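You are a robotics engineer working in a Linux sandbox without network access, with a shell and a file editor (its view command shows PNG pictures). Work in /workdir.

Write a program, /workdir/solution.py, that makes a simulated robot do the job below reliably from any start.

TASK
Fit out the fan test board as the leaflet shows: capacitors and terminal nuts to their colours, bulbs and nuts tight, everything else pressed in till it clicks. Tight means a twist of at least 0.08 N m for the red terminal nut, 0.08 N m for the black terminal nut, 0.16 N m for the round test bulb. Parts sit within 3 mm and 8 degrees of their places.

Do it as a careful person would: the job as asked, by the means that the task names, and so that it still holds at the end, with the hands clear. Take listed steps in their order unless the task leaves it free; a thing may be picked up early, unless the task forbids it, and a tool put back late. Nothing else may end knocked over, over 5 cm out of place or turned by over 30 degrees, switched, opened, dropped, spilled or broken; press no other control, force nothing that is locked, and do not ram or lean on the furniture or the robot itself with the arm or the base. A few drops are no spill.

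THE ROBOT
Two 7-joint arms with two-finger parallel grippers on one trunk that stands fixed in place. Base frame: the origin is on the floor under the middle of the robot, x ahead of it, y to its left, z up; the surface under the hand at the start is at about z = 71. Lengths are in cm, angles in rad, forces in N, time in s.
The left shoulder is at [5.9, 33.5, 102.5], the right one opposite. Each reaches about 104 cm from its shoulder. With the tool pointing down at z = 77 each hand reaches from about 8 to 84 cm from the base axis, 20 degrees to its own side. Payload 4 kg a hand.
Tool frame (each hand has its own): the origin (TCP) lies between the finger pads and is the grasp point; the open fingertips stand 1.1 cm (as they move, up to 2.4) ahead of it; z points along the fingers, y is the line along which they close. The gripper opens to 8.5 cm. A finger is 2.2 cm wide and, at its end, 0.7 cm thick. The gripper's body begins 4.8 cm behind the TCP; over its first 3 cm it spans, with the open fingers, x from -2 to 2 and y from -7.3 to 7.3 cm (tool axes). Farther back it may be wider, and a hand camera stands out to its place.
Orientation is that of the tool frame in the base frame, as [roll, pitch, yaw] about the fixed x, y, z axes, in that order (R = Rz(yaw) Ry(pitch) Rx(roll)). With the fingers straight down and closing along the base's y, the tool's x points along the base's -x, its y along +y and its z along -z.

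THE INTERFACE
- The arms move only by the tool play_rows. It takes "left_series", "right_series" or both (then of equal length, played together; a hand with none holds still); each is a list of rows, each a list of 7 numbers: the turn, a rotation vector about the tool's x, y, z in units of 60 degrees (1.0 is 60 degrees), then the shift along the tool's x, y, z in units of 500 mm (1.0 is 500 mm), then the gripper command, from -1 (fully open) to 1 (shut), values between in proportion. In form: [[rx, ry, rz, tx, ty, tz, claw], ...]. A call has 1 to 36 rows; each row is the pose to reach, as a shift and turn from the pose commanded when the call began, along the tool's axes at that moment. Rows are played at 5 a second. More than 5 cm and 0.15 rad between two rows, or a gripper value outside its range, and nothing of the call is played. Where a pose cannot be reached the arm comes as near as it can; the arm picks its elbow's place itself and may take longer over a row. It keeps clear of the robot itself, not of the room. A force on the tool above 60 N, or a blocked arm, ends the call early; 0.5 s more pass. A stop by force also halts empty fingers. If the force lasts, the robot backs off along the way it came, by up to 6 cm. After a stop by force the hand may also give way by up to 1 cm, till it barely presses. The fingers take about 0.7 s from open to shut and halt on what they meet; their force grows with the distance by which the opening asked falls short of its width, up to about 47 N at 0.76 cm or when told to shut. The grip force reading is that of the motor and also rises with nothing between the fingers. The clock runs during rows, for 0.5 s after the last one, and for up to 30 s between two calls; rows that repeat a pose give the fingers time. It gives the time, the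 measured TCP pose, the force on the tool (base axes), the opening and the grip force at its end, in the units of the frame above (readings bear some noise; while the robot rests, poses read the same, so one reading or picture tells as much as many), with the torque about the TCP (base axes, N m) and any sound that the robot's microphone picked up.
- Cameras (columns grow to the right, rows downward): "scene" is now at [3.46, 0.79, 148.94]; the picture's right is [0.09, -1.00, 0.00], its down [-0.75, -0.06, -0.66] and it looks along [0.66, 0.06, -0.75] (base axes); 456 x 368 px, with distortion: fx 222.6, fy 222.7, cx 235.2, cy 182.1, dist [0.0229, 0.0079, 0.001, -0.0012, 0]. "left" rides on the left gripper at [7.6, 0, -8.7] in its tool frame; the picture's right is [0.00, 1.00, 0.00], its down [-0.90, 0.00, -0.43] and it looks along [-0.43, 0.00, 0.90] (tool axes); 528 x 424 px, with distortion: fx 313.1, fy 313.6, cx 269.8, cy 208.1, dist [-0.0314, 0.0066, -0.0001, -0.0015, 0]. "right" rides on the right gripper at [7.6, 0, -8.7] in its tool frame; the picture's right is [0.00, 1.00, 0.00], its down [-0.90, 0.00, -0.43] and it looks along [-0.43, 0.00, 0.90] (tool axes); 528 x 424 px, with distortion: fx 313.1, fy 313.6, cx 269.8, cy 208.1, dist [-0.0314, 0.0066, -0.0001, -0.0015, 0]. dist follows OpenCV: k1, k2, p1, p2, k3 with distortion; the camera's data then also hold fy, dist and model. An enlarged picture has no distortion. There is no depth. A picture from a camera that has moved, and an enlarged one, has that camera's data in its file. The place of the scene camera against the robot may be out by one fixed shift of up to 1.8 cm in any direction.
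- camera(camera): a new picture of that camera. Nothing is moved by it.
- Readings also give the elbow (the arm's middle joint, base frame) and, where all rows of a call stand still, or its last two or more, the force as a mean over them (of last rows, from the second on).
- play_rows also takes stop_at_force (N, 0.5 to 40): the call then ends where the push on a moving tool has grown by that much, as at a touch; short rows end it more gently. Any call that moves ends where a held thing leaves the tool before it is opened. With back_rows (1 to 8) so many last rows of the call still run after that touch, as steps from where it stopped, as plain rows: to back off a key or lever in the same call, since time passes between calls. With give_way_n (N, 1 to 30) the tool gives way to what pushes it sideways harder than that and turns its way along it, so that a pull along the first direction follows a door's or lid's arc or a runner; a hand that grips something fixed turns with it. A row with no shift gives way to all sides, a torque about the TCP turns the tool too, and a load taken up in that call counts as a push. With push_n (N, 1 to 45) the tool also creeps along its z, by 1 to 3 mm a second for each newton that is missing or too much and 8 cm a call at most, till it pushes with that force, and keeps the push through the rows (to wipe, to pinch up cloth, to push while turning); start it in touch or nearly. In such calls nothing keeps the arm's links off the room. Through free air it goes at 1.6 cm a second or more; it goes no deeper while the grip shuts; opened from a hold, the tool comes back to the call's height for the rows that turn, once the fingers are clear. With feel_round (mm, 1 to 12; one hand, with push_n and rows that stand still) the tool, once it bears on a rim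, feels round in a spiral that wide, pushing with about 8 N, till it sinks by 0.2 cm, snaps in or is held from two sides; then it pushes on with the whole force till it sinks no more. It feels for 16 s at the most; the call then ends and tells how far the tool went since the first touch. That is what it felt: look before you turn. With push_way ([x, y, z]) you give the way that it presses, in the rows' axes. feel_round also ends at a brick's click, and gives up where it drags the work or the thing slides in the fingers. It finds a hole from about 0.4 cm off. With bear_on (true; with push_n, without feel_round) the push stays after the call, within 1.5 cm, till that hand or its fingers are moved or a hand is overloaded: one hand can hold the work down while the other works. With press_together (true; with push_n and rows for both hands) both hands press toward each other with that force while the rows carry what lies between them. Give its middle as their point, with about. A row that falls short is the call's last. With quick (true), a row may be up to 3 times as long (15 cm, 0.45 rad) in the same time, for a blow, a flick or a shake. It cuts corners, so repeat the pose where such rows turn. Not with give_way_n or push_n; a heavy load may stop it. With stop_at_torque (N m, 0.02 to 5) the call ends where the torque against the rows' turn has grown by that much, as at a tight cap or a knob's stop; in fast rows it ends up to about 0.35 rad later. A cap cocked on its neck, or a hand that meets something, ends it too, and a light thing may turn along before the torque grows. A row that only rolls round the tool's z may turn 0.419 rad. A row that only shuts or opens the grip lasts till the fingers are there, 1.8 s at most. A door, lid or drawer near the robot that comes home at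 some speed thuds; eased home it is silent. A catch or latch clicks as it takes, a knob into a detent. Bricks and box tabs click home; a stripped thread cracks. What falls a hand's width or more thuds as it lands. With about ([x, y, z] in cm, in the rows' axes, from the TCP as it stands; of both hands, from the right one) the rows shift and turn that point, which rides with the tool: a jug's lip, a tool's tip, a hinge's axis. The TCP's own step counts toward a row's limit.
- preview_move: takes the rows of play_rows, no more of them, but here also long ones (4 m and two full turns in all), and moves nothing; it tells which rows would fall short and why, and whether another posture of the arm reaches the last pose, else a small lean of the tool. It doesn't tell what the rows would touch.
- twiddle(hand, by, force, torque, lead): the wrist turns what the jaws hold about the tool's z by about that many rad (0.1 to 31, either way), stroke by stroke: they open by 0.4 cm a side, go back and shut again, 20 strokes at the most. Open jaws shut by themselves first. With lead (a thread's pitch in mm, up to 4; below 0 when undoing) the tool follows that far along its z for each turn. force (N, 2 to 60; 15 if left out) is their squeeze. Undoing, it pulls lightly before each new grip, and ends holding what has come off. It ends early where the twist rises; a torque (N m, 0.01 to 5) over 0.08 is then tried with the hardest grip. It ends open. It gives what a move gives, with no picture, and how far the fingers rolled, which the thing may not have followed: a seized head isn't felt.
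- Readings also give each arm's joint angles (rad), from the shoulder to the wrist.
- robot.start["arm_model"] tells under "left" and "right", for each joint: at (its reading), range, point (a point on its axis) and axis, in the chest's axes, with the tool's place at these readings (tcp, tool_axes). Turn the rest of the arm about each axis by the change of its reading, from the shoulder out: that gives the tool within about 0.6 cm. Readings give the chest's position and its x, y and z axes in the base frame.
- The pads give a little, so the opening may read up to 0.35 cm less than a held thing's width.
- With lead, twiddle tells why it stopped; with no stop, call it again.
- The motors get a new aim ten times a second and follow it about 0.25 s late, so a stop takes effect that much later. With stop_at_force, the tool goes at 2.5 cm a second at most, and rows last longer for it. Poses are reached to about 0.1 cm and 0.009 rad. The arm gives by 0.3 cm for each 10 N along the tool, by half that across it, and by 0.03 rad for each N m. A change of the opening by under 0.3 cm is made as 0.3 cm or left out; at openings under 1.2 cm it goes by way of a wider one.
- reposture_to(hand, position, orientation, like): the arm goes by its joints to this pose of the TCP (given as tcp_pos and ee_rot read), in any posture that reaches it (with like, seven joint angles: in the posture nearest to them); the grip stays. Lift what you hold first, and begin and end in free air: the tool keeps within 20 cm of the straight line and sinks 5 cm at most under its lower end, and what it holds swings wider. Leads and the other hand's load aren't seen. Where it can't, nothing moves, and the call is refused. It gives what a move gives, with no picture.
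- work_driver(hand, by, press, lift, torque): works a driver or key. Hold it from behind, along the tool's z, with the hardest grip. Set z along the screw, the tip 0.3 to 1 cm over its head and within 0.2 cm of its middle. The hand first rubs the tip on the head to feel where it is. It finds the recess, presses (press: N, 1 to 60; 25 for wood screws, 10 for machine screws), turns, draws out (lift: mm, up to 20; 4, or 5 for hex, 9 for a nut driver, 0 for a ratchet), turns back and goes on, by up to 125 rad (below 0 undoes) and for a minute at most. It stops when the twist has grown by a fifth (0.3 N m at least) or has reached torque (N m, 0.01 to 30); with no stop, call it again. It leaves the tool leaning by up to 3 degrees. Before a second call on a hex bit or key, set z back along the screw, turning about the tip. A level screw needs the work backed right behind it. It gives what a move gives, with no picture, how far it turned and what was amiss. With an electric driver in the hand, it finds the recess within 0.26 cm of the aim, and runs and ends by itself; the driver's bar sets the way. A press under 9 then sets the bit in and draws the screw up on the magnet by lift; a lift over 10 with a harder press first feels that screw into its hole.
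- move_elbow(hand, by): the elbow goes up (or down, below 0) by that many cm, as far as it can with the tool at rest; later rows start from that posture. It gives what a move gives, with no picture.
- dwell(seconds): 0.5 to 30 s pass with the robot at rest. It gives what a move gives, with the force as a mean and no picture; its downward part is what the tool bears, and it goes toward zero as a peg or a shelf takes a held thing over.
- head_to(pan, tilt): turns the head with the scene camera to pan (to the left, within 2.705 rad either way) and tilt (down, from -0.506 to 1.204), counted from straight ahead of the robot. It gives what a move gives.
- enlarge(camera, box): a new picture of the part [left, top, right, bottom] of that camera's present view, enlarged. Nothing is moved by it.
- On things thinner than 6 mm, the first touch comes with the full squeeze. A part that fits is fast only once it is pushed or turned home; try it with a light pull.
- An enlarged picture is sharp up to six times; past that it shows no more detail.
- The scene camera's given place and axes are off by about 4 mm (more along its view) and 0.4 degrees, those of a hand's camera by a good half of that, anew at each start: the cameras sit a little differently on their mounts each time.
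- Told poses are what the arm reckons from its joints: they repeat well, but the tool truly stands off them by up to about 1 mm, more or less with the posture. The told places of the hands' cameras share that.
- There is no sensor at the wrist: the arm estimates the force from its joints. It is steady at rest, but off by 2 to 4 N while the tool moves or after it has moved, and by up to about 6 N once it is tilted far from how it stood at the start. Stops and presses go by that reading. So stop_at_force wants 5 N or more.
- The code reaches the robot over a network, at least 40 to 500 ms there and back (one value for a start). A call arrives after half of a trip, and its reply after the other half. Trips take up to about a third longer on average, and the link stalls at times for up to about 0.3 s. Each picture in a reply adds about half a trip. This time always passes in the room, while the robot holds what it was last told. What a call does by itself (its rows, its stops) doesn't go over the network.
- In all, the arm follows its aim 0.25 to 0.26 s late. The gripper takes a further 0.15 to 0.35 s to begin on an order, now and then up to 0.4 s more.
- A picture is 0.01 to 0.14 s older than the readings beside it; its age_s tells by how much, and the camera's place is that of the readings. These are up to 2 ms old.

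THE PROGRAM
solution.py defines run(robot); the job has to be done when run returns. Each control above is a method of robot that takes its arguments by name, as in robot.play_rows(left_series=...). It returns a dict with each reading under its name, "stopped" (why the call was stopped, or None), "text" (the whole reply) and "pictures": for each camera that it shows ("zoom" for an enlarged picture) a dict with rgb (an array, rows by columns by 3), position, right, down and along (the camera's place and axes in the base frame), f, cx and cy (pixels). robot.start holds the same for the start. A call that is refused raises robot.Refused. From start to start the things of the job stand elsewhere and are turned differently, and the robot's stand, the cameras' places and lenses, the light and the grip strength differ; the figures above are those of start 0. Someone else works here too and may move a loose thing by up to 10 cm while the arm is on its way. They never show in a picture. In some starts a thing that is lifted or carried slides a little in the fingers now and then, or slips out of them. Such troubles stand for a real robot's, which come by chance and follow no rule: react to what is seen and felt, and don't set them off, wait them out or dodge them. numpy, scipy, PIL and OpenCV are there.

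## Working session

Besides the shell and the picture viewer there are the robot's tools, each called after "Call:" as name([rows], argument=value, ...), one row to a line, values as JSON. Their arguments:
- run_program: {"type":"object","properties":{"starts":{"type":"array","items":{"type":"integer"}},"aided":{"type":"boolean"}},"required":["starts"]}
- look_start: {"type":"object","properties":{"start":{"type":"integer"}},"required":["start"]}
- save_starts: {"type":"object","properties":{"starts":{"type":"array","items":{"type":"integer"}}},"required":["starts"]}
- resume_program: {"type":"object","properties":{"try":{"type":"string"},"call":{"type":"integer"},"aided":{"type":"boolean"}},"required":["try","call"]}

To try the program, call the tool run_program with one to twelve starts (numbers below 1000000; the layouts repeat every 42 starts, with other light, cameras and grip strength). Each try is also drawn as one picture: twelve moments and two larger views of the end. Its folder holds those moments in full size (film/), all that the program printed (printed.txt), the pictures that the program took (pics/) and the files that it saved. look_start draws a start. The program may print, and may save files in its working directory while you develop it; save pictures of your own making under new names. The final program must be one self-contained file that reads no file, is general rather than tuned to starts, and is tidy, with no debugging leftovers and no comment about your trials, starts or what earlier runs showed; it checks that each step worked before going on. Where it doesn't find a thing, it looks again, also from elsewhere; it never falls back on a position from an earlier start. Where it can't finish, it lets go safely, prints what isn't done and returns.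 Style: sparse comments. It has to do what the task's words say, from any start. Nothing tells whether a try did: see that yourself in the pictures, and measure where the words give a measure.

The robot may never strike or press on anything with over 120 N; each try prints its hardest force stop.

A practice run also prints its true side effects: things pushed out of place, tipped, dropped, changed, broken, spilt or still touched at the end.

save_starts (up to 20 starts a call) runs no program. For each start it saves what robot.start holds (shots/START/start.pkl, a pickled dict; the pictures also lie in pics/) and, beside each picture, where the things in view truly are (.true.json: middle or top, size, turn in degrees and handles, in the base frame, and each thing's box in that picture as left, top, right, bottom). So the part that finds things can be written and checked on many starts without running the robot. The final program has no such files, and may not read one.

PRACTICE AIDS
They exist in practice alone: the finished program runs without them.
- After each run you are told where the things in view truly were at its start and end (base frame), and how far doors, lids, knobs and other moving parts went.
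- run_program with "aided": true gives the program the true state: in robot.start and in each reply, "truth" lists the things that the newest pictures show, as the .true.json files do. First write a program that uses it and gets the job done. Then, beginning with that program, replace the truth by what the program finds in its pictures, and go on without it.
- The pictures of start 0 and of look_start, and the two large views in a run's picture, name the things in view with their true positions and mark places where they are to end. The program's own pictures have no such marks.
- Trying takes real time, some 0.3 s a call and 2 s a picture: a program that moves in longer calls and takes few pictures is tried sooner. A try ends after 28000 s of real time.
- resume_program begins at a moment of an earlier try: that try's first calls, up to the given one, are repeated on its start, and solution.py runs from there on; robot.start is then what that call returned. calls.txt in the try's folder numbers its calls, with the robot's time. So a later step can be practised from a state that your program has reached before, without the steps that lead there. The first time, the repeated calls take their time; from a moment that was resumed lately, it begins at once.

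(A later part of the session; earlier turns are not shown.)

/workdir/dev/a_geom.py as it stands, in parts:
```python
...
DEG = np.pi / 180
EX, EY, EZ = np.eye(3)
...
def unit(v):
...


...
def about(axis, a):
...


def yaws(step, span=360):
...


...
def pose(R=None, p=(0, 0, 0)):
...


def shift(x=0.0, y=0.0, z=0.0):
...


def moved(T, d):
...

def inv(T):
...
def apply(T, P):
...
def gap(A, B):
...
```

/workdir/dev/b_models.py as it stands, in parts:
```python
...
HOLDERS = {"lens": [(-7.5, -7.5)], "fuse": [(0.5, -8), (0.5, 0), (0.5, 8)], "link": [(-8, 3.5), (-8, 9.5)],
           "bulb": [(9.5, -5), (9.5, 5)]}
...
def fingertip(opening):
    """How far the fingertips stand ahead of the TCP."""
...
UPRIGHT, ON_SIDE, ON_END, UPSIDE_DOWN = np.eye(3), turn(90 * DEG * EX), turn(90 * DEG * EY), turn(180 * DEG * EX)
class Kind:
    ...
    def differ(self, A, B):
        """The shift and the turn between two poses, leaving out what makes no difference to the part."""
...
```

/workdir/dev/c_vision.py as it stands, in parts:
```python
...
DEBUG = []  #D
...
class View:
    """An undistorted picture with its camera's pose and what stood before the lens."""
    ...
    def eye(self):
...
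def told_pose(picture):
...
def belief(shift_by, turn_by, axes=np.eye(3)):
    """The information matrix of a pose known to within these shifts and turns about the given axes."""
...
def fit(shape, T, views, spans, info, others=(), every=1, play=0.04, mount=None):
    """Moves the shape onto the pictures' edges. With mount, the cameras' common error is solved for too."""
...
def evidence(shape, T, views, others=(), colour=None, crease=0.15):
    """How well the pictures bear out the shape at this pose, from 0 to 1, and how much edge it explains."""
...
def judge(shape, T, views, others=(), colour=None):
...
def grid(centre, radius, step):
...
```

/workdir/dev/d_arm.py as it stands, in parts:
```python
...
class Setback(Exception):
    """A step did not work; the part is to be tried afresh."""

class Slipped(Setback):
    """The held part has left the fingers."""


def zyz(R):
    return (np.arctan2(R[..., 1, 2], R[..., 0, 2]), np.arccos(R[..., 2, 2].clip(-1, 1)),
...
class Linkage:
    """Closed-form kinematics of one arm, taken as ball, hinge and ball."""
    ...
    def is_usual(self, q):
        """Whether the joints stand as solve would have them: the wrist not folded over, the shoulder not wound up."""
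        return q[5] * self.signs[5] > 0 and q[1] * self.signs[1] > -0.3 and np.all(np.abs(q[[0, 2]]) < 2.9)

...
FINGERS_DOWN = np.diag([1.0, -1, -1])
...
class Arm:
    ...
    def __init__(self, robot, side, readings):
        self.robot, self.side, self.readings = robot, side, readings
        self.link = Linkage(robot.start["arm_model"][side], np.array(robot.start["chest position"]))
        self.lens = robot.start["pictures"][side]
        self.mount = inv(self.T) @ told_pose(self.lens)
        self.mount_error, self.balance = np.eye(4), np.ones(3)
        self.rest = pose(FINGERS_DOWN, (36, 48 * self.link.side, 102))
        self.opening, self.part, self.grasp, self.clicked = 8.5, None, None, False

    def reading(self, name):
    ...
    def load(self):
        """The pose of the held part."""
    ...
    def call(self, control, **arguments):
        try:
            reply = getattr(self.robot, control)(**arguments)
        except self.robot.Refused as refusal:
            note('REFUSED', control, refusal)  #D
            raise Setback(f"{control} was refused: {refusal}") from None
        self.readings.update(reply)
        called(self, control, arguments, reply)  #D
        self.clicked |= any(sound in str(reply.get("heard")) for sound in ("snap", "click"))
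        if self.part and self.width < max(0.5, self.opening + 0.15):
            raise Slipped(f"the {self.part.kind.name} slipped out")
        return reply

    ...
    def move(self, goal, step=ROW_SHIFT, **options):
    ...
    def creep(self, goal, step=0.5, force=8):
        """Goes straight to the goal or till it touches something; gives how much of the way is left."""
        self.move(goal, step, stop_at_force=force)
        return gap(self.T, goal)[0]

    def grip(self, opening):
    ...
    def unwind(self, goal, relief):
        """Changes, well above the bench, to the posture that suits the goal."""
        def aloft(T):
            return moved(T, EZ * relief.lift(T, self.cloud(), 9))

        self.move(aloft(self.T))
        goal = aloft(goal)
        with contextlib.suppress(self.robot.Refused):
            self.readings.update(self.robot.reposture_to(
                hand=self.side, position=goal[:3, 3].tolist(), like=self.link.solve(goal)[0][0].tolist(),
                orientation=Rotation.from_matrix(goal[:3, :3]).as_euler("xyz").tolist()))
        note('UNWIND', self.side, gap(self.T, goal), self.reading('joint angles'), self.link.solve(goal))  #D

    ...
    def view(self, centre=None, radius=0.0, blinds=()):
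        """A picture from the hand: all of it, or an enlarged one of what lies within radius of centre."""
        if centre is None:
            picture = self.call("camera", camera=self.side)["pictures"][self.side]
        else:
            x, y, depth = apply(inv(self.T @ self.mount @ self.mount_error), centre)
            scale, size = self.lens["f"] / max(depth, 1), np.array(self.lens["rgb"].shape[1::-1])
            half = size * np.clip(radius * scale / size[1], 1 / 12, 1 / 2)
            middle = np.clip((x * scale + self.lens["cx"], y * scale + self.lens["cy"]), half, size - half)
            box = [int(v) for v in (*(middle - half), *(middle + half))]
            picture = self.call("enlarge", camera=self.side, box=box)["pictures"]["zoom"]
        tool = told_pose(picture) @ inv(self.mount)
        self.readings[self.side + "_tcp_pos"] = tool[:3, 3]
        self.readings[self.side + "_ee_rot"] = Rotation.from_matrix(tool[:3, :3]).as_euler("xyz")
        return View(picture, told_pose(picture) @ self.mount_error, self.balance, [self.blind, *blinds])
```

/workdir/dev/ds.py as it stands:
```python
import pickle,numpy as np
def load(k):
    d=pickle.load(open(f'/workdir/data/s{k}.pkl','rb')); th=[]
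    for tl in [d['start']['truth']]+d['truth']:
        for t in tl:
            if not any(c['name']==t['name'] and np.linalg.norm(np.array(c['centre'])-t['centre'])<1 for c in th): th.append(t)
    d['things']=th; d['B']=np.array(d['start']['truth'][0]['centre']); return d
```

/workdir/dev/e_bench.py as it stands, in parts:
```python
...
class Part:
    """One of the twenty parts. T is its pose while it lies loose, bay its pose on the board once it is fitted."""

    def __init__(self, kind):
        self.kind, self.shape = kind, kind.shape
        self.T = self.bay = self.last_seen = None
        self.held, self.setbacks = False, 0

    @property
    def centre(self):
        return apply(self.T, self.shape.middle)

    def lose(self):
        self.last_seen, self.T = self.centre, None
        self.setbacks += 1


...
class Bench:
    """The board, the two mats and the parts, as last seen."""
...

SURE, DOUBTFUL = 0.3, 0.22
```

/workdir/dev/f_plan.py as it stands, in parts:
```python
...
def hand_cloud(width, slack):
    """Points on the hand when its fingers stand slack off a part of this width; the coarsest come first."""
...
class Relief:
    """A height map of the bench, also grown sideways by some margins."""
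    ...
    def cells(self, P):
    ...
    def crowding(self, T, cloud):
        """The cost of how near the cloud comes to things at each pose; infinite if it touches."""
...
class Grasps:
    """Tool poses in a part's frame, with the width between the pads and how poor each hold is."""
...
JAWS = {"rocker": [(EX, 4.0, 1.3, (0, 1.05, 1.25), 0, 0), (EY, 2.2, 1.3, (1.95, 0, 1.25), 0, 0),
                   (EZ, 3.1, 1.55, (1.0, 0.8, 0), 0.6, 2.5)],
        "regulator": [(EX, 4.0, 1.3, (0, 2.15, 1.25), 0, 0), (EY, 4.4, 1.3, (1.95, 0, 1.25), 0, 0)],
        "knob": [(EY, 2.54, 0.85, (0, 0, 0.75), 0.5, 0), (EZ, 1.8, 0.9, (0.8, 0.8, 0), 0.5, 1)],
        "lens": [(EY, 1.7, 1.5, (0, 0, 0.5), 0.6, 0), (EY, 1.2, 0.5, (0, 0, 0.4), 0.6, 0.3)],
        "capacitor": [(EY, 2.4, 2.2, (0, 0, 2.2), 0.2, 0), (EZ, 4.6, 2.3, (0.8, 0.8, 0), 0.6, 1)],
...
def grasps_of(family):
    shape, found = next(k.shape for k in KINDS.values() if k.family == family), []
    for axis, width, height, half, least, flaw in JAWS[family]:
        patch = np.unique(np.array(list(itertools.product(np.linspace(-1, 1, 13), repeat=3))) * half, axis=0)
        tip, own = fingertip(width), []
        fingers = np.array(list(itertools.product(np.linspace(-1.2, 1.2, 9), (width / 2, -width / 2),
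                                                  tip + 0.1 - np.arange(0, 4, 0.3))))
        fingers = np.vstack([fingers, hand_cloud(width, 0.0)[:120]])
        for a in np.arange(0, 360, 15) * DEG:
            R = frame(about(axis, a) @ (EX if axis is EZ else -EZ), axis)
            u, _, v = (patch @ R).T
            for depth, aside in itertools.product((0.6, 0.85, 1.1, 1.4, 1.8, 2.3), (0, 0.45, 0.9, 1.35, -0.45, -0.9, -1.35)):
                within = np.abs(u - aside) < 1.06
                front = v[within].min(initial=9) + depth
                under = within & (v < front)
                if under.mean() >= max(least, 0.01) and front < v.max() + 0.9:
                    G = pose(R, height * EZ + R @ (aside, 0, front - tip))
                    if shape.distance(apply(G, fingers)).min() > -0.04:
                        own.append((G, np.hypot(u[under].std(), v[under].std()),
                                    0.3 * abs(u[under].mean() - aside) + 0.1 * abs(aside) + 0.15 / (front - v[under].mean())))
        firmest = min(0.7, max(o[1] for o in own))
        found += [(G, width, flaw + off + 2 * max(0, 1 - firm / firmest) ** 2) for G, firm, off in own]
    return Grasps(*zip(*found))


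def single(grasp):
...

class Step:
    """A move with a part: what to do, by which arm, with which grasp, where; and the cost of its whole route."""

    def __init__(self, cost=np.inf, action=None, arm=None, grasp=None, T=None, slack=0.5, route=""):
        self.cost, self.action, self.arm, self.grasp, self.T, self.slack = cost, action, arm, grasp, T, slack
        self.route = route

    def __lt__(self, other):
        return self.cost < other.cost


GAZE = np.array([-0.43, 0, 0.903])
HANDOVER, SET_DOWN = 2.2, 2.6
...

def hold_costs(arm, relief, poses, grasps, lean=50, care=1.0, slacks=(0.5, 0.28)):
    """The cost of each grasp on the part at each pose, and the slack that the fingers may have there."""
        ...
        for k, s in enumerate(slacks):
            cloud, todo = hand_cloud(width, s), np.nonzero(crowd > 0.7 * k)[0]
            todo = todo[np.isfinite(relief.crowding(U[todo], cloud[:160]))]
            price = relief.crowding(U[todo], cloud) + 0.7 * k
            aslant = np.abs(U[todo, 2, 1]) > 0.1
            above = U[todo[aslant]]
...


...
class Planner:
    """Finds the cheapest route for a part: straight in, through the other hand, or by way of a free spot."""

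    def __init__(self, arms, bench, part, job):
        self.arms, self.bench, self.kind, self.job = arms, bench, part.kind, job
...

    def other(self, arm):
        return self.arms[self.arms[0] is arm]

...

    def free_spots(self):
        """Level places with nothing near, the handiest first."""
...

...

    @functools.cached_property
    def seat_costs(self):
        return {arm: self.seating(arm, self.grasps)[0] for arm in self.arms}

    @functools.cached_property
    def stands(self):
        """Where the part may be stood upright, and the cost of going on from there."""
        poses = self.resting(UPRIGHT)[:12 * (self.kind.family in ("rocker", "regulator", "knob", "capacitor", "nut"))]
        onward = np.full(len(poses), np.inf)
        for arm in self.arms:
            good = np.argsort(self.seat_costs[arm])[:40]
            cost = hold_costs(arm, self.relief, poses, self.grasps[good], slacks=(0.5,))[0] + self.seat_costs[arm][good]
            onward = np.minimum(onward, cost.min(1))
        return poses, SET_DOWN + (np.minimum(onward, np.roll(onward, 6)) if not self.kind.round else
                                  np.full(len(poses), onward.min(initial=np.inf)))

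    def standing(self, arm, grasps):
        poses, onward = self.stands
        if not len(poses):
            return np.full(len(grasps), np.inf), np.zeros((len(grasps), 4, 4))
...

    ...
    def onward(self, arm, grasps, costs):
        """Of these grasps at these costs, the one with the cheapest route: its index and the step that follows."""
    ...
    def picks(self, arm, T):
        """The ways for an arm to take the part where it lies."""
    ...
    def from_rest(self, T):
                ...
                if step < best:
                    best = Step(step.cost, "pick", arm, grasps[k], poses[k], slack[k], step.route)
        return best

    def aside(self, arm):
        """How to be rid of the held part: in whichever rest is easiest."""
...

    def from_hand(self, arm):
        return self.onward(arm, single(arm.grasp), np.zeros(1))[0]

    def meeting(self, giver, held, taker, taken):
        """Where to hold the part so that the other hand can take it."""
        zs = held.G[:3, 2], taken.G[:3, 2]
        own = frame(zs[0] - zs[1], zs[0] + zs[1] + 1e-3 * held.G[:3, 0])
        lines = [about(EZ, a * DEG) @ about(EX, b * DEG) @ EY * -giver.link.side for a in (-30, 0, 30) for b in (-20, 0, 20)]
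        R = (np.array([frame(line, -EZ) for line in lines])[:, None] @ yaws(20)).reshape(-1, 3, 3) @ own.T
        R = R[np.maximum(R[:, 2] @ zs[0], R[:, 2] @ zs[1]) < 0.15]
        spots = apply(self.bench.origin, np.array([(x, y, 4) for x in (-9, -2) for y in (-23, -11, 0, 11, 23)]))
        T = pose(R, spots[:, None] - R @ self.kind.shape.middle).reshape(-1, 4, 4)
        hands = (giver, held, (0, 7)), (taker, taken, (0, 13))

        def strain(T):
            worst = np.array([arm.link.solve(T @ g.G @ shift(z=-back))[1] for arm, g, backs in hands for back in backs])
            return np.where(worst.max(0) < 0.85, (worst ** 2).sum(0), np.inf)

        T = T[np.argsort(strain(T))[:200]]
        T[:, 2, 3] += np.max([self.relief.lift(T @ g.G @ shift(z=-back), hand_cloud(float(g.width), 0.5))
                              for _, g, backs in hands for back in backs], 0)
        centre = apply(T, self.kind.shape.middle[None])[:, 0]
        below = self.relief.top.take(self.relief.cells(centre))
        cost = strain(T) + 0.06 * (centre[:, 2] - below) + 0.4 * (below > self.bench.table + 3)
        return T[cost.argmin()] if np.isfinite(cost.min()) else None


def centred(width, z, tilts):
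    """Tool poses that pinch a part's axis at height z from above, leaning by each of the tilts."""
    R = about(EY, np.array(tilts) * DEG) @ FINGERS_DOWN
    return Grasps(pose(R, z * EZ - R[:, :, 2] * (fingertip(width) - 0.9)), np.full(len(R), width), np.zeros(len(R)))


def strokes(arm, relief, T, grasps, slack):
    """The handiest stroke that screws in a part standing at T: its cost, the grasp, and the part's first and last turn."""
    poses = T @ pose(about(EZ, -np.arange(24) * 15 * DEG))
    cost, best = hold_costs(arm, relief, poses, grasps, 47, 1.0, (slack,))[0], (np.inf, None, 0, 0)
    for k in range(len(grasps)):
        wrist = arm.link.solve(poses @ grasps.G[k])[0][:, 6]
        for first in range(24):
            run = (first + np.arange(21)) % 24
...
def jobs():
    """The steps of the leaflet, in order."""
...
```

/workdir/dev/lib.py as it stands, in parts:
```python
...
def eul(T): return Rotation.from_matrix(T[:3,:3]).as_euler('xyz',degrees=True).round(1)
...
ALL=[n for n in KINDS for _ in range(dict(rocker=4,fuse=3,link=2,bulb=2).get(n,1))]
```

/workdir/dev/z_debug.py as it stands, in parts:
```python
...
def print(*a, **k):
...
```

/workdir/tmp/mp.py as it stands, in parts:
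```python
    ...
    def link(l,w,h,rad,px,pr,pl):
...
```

View /workdir/tmp/a.png

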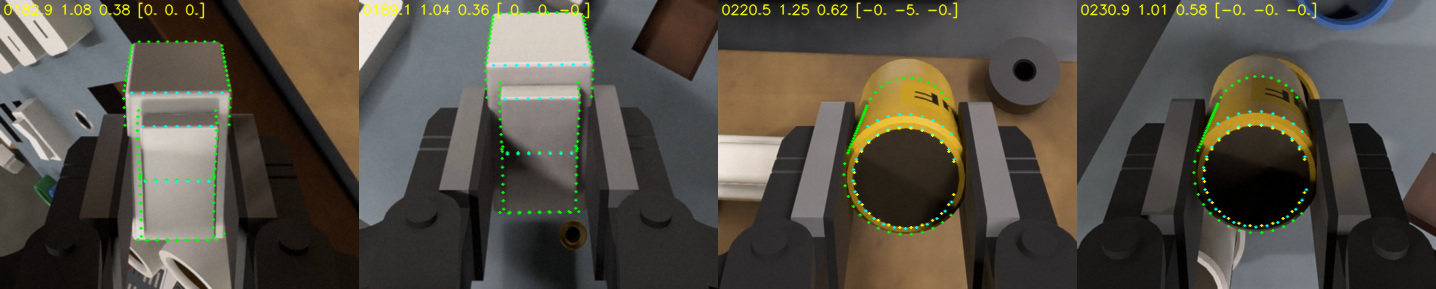

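```bash
cd /workdir && cp -r dev tmp/dev_015 && python3 - <<'EOF'
def sub(p,pairs):
    s=open(p).read()
    for a,b in pairs:
        assert s.count(a)==1,(p,s.count(a),a)
        s=s.replace(a,b)
    open(p,'w').write(s)
sub('dev/d_arm.py',[
('''

class Slipped(Setback):
    """The held part has left the fingers."""
''',''),
("return q[5] * self.signs[5] > 0 and","return q[5] * self.signs[5] > -0.7 and"),
('''        self.mount = inv(self.T) @ told_pose(self.lens)
        self.mount_error, self.balance = np.eye(4), np.ones(3)
''','''        self.mount, self.balance = inv(self.T) @ told_pose(self.lens), np.ones(3)
'''),
('''        self.opening, self.part, self.grasp, self.clicked = 8.5, None, None, False
''','''        self.opening, self.clicked = 8.5, False
        self.part = self.grasp = self.planned = None
'''),
('''    @property
    def blind(self):''','''    @property
    def pinches(self):
        return self.width > max(0.5, self.opening + 0.15, self.grasp.width - 1.3)

    @property
    def blind(self):'''),
('''        if self.part and self.width < max(0.5, self.opening + 0.15):
            raise Slipped(f"the {self.part.kind.name} slipped out")
''','''        if self.part and (not self.pinches or "left the tool" in str(reply["stopped"])):
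            raise Setback(f"the {self.part.kind.name} slipped")
'''),
('''        """Goes straight to the goal or till it touches something; gives how much of the way is left."""
        self.move(goal, step, stop_at_force=force)
        return gap(self.T, goal)[0]
''','''        """Goes straight to the goal or till it touches something; tells whether it got there."""
        return not self.move(goal, step, stop_at_force=force) or gap(self.T, goal)[0] < 0.25
'''),
('''        self.move(aloft(self.T))
        goal = aloft(goal)
''','''        self.move(aloft(self.T))
        self.move(aloft(moved(self.T, (self.rest - self.T)[:3, 3] * 0.5)))
        goal = aloft(goal)
'''),
("inv(self.T @ self.mount @ self.mount_error)","inv(self.T @ self.mount)"),
('''        tool = told_pose(picture) @ inv(self.mount)
        self.readings[self.side + "_tcp_pos"] = tool[:3, 3]
        self.readings[self.side + "_ee_rot"] = Rotation.from_matrix(tool[:3, :3]).as_euler("xyz")
        return View(picture, told_pose(picture) @ self.mount_error, self.balance, [self.blind, *blinds])
''','''        return View(picture, self.T @ self.mount, self.balance, [self.blind, *blinds])
'''),
])
sub('dev/e_bench.py',[
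('''        self.held, self.setbacks = False, 0
''','''        self.held, self.setbacks, self.bad_holds = False, 0, []
'''),
('''        self.last_seen, self.T = self.centre, None
        self.setbacks += 1
''','''        self.last_seen, self.T, self.bay, self.held = self.centre, None, None, False
        self.setbacks += 1
'''),
('''SURE, DOUBTFUL = 0.3, 0.22''','''SURE, DOUBTFUL = 0.3, 0.22
CLOSE_UP = (0.2, 0.14, 0.1, 0.07, 0.05)


def right_way_round(kind, T, view, others):
    """A capacitor's pose, end over end if the end that the picture shows is plainly the other one."""
    shape = kind.shape
    if kind.family != "capacitor" or max(unit(view.eye - apply(T, z * EZ)) @ T[:3, 2] * s
                                         for z, s in ((0, -1), (shape.high[2], 1))) < 0.3:
        return T
    flipped = fit(shape, T @ pose(about(EY, np.pi), shape.high[2] * EZ), [view], CLOSE_UP, belief(0.1, 0.02), others,
                  play=0.005)
    now, then = (judge(shape, U, [view], others, kind.colour) for U in (T, flipped))
    return flipped if then > 1.3 * now + 0.03 else T


def fit_held(kind, believed, tool, width, view, others, margin):
    """The pose of a held part: as believed, unless one that has slid in the fingers fits better by the margin."""
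    shape, axes, across = kind.shape, tool[:3, :3], 0.15 if kind.name == "bulb" else 0.015

    def merit(T):
        score, amount = evidence(shape, T, [view], others, kind.colour, 0.5)
        return score * amount ** 0.5 / (1 + 0.2 * kind.differ(T, believed)[1])

    tight = belief((0.1, 0.06, 0.15), (across, max(across, 0.025), across), axes)
    loose = belief((0.4, 0.06, 0.4), (across, 0.25, across), axes)
    stayed = right_way_round(kind, fit(shape, believed, [view], CLOSE_UP, tight, others, play=0.005), view, others)
    believed, pivot = stayed, tool @ shift(z=fingertip(width) - 0.6)
    tries = [pivot @ pose(about(EY, a * DEG), (x, 0, z)) @ inv(pivot) @ believed
             for a in (0, -15, 15, -32, 32, -55, 55) for x, z in ((0, 0), (0, 0.6), (0.6, 0), (-0.6, 0), (0, -0.6))]
    tries = sorted((fit(shape, T, [view], (0.45, 0.3, 0.2), loose, others, 2, 0.005) for T in tries), key=merit)
    slid = max((fit(shape, T, [view], CLOSE_UP, loose, others, play=0.005) for T in tries[-5:]), key=merit)
    DEBUG[:] = [merit(slid) / (merit(stayed) + 1e-9)]; RATIO[:] = DEBUG  #D
    return slid if merit(slid) > margin * merit(stayed) else stayed


RATIO = []  #D'''),
])
sub('dev/f_plan.py',[
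('''        "lens": [(EY, 1.7, 1.5, (0, 0, 0.5), 0.6, 0), (EY, 1.2, 0.5, (0, 0, 0.4), 0.6, 0.3)],''',
'''        "lens": [(EY, 1.7, 1.5, (0, 0, 0.5), 0.6, 0), (EY, 1.2, 0.5, (0, 0, 0.4), 0.6, 0.3),
                 (EZ, 2.6, 1.3, (0.3, 0.3, 0), 0.8, 2.5)],'''),
('''            for depth, aside in itertools.product((0.6, 0.85, 1.1, 1.4, 1.8, 2.3), (0, 0.45, 0.9, 1.35, -0.45, -0.9, -1.35)):
''','''            for depth, aside in itertools.product((0.35, 0.6, 0.85, 1.1, 1.4, 1.8, 2.3), np.arange(-3, 4) * 0.45):
'''),
('''                        own.append((G, np.hypot(u[under].std(), v[under].std()),
                                    0.3 * abs(u[under].mean() - aside) + 0.1 * abs(aside) + 0.15 / (front - v[under].mean())))
''','''                        off = 0.3 * abs(u[under].mean() - aside) + 0.1 * abs(aside) + 0.15 / (front - v[under].mean())
                        own.append((G, np.hypot(u[under].std(), v[under].std()), off + 1.2 * (depth < 0.5)))
'''),
])
s=open('dev/f_plan.py').read()
a=s.index('class Step:'); b=s.index('GAZE =')
s=s[:a]+'''class Step:
    """A move with a part: what to do, by which arm, with which grasp, where; and the cost of its whole route."""

    def __init__(self, cost=np.inf, action=None, arm=None, grasp=None, T=None, slack=0.5):
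        self.cost, self.arm, self.grasp, self.T, self.slack = cost, arm, grasp, T, slack
        self.action = action if np.isfinite(cost) else None

    def __lt__(self, other):
        return self.cost < other.cost


'''+s[b:]
import re
s=re.sub(r', route="\w+"','',s).replace(', slack[k], step.route)',', slack[k])')
s=s.replace("slacks=(0.5, 0.28)):","slacks=(0.5, 0.3, 0.17)):")
s=s.replace('''            cloud, todo = hand_cloud(width, s), np.nonzero(crowd > 0.7 * k)[0]''','''            cloud, todo = hand_cloud(width, s), np.nonzero(crowd > 0.7 * k * k)[0]''').replace("price = relief.crowding(U[todo], cloud) + 0.7 * k\n","price = relief.crowding(U[todo], cloud) + 0.7 * k * k\n")
a=s.index('    def __init__(self, arms, bench, part, job):'); b=s.index('    def other(self, arm):')
s=s[:a]+'''    def __init__(self, arms, bench, part, job, *without):
        self.arms, self.bench, self.part, self.kind, self.job = arms, bench, part, part.kind, job
        self.relief, self.grasps, self.ends = Relief(bench, part, *without), grasps_of(part.kind.family), {}
        for bad in part.bad_holds:
            alike = (self.grasps.width == bad.width) & (np.abs(self.grasps.G[:, 2, 2] - bad.G[2, 2]) < 0.25)
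            self.grasps = Grasps(self.grasps.G, self.grasps.width, self.grasps.flaw + 0.7 * alike)

'''+s[b:]
a=s.index('    def free_spots(self):'); b=s.index('    @functools.cached_property\n    def seat_costs')
s=s[:a]+'''    @functools.cached_property
    def clearing(self):
        """A level spot on the table or a mat, near the part and with room around it."""
        relief, top = self.relief, self.relief.top
        spots = apply(self.bench.origin, np.array([(x, y, 0) for x in np.arange(-18, 9) for y in np.arange(-44, 45)]))
        steps = cv2.morphologyEx(top, cv2.MORPH_GRADIENT, np.ones((3, 3), np.uint8))
        level, room = (cv2.distanceTransform(np.uint8(free), cv2.DIST_L2, 5).take(relief.cells(spots)) * relief.CELL
                       for free in (steps < 0.2, top < self.bench.table + 1.2))
        cost = (5 * (self.kind.shape.reach + 0.5 - level).clip(0) - room.clip(0, 6.5) + 20 * (room == 0)
                + 0.06 * np.linalg.norm(spots - self.part.centre, axis=1) + 0.2 * (np.abs(spots[:, 0] - 53) - 10).clip(0))
        spots[:, 2] = top.take(relief.cells(spots))
        return spots[cost.argmin()]

    def resting(self, rest, spot):
        """The part in this rest on the spot, in twelve turns."""
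        R, shape = yaws(30) @ rest, self.kind.shape
        return pose(R, spot + EZ * ((shape.middle - shape.points) @ rest[2]).max() - R @ shape.middle)

'''+s[b:]
s=s.replace('''        poses = self.resting(UPRIGHT)[:12 * (self.kind.family in ("rocker", "regulator", "knob", "capacitor", "nut"))]
''','''        plate = apply(self.bench.board, np.array([-6.8, -2.5, 0]))
        is_free = np.ptp(self.relief.top.take(self.relief.cells(grid(plate, self.kind.shape.reach + 0.7, 0.15)))) < 0.1
        poses = self.resting(UPRIGHT, plate if is_free else self.clearing)
        poses = poses[:12 * (self.kind.family in ("rocker", "regulator", "knob", "capacitor", "nut"))]
''')
a=s.index('    def aside(self, arm):'); b=s.index('    def meeting(')
s=s[:a]+'''    def from_hand(self, arm):
        """The next step with the held part; a grasp that is nearly as planned goes on as planned."""
        step = self.onward(arm, single(arm.grasp), np.zeros(1))[0]
        if np.all(np.less(gap(arm.grasp.G, arm.planned.G), (0.35, 0.12))):
            planned = self.onward(arm, single(arm.planned), np.full(1, 1.5))[0] if step.cost > HANDOVER else step
            step = min(step, planned)
        return step

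    def aside(self, arm, grasp):
        """How to put the part down out of the way, in whichever rest is easiest."""
        poses = []
        for rest in self.kind.rests:
            spun = rest @ yaws(5 if self.kind.round else 180)
            poses.append(self.resting(spun[(spun[:, 2] @ grasp.G[:3, 2]).argmin()], self.clearing))
        if self.kind.name == "bulb":
            holders = [self.bench.mats["left"] @ shift(*at, self.kind.in_holder) for at in HOLDERS["bulb"]]
            poses += [T @ self.kind.twins for T in holders
                      if self.relief.top.take(self.relief.cells(T[:3, 3])) < T[2, 3] + 3]
        poses = np.vstack(poses)
        cost = hold_costs(arm, self.relief, poses, single(grasp), 60, slacks=(0.5,))[0][:, 0]
        return Step(cost.min(), "set down", arm, grasp, poses[cost.argmin()])

    def to_clearing(self):
        """How to take the part only to put it down elsewhere."""
        best = Step()
        for arm in self.arms:
            grasps, costs, poses, slack = self.picks(arm, self.part.T)
            for k in range(min(5, len(costs))):
                cost = costs[k] + self.aside(arm, grasps[k]).cost
                best = min(best, Step(cost, "shift", arm, grasps[k], poses[k], slack[k]))
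        return best

    def nudge(self):
        """A push with shut fingers that slides the part free: the arm, where the tool starts, and its way."""
        T, shape, crowded = self.part.T, self.kind.shape, Relief(self.bench)
        skin, tip = apply(T, shape.skin[:, :3]), Grasps([shift(z=-fingertip(0))], [0], [0])
        best = np.inf, None, None, None

        def caught(way):
            return (skin[:, 2] < self.relief.top.take(self.relief.cells(skin + way)) - 0.25).sum()

        for heading, arm in itertools.product(yaws(22.5), self.arms):
            lean = unit(np.cross(self.part.centre - arm.link.shoulder, EZ))
            R = (about(lean, np.array([0, 20, 35]) * DEG)[:, None] @ heading @ yaws(90) @ FINGERS_DOWN).reshape(-1, 3, 3)
            places = np.array(list(itertools.product(-np.arange(1, 5, 0.25), (0, -0.6, 0.6), (-0.45, 0.1))))
            starts = pose(R, (self.part.centre + places @ heading.T)[:, None]).reshape(-1, 4, 4)
            cost = hold_costs(arm, crowded, starts, tip, slacks=(0.0,))[0][:, 0]
            cost += np.repeat(np.abs(places) @ (1, 1, 0) + places[:, 2], len(R))
            start = starts[cost.argmin()] @ tip.G[0]
            for far in (1.0, 2.0, 3.2):
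                ways = np.outer(np.arange(0.2, far + 0.3, 0.2), heading[:, 0])
                if (cost.min() > best[0] or not np.isfinite(cost.min()) or max(map(caught, ways)) > caught(0) + 1
                        or np.isinf(self.relief.crowding(start + pose(None, ways) - np.eye(4), hand_cloud(0, 0.0))).any()):
                    break
                after = min(self.picks(a, moved(T, far * heading[:, 0]))[1].min(initial=8) for a in self.arms)
                best = min(best, (cost.min() + after + 0.3 * far, arm, start, ways[-1]), key=lambda plan: plan[0])
        return best[1:]

'''+s[b:]
open('dev/f_plan.py','w').write(s)
EOF
cat > tmp/t13.py <<'EOF'
exec(open('/workdir/dev/lib.py').read())
class A:
    def __init__(s,D,side): s.side=side; s.link=Linkage(D['start']['arm_model'][side],np.array(D['start']['chest position']))
print({f:len(grasps_of(f)) for f in JAWS})
for k,name in ((1,'link'),(3,'green capacitor'),(5,'white capacitor'),(7,'fuse'),(16,'fuse'),(17,'lens')):
    D=load(k); d=pickle.load(open(f'/workdir/data/b{k}.pkl','rb')); b=Bench(ALL); b.board=b.origin=d['board']; b.mats=d['mats']; arms=[A(D,'left'),A(D,'right')]
    for p,T in zip(b.parts,d['T']): p.T=T
    for job in jobs():
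        c=[p for p in b.loose() if p.kind is job.kind]
        if not c: continue
        if job.kind.name==name:
            R=[(Planner(arms,b,p,job),p) for p in c]; R=[(pl.from_rest(p.T),pl,p) for pl,p in R]; R.sort(key=lambda r:r[0].cost); s,pl,p=R[0]
            if len(c)==1:
                t=time.time(); sh=pl.to_clearing(); t1=time.time(); arm,st,way=pl.nudge(); 
                print(k,name,p.centre,'direct',round(s.cost,1),s.slack,s.grasp and s.grasp.width,'shift',round(sh.cost,1),sh.slack,sh.grasp and sh.grasp.width,pl.clearing,'nudge',arm and (arm.side,st[:3,3]-p.centre,eul(st),way),f'{t1-t:.1f} {time.time()-t1:.1f}s')
                for q in b.loose():
                    if q is not p and np.linalg.norm(q.centre-p.centre)<7: print('     without',q.kind.name,round(Planner(arms,b,p,job,q).from_rest(p.T).cost,1),round(Planner(arms,b,q,job).to_clearing().cost,1))
                break
        else: p=c[0]
        p.bay=job.seat
EOF
python3 tmp/t13.py
```

```text
{'rocker': 2518, 'regulator': 2352, 'knob': 856, 'lens': 815, 'capacitor': 1072, 'fuse': 1049, 'link': 1110, 'nut': 900, 'bulb': 211}
1 link [59.99 43.9  72.46] direct inf 0.5 None shift inf 0.5 None [52.28  9.03 71.02] nudge ('left', array([1.44, 3.46, 1.95]), array([-180. ,    0. , -112.5]), array([-0.46, -1.11,  0.  ])) 0.0 0.3s
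3 green capacitor [ 81.57 -19.44  72.06] direct 10.2 0.5 2.4 shift 6.6 0.5 2.4 [ 62.47 -24.01  71.68] nudge ('right', array([-3.31, -0.15,  2.36]), array([160.3,  -3.5,  90.6]), array([1.2, 0. , 0. ])) 0.1 0.6s
5 white capacitor [ 81.68 -12.48  72.19] direct inf 0.5 None shift inf 0.5 None [ 62.52 -14.13  71.62] nudge ('right', array([-2.32, -3.91,  1.81]), array([-167.5,  -15.7,  -24.2]), array([0.46, 1.11, 0.  ])) 0.0 0.7s
     without yellow capacitor 4.2 2.5
7 fuse [44.07 28.53 72.8 ] direct inf 0.5 None shift inf 0.5 None [40.33 10.02 71.63] nudge ('left', array([0.  , 4.25, 1.95]), array([180.,   0., -90.]), array([-0. , -2.2,  0. ])) 0.0 0.4s
     without link 5.0 2.3
16 fuse [54.84 37.36 72.69] direct 8.1 0.17 4.6 shift 5.1 0.17 4.6 [49.59 27.97 71.6 ] nudge ('left', array([-3.01, -3.01,  1.95]), array([180.,   0.,  45.]), array([0.85, 0.85, 0.  ])) 0.0 0.3s
     without link 3.7 1.6
     without red nut 8.1 0.9
17 lens [ 59.68 -43.86  72.49] direct inf 0.5 None shift 5.9 0.5 2.6 [ 61.47 -37.04  71.61] nudge ('right', array([0.  , 3.25, 1.95]), array([180.,   0., -90.]), array([-0. , -3.4,  0. ])) 0.1 0.9s
```

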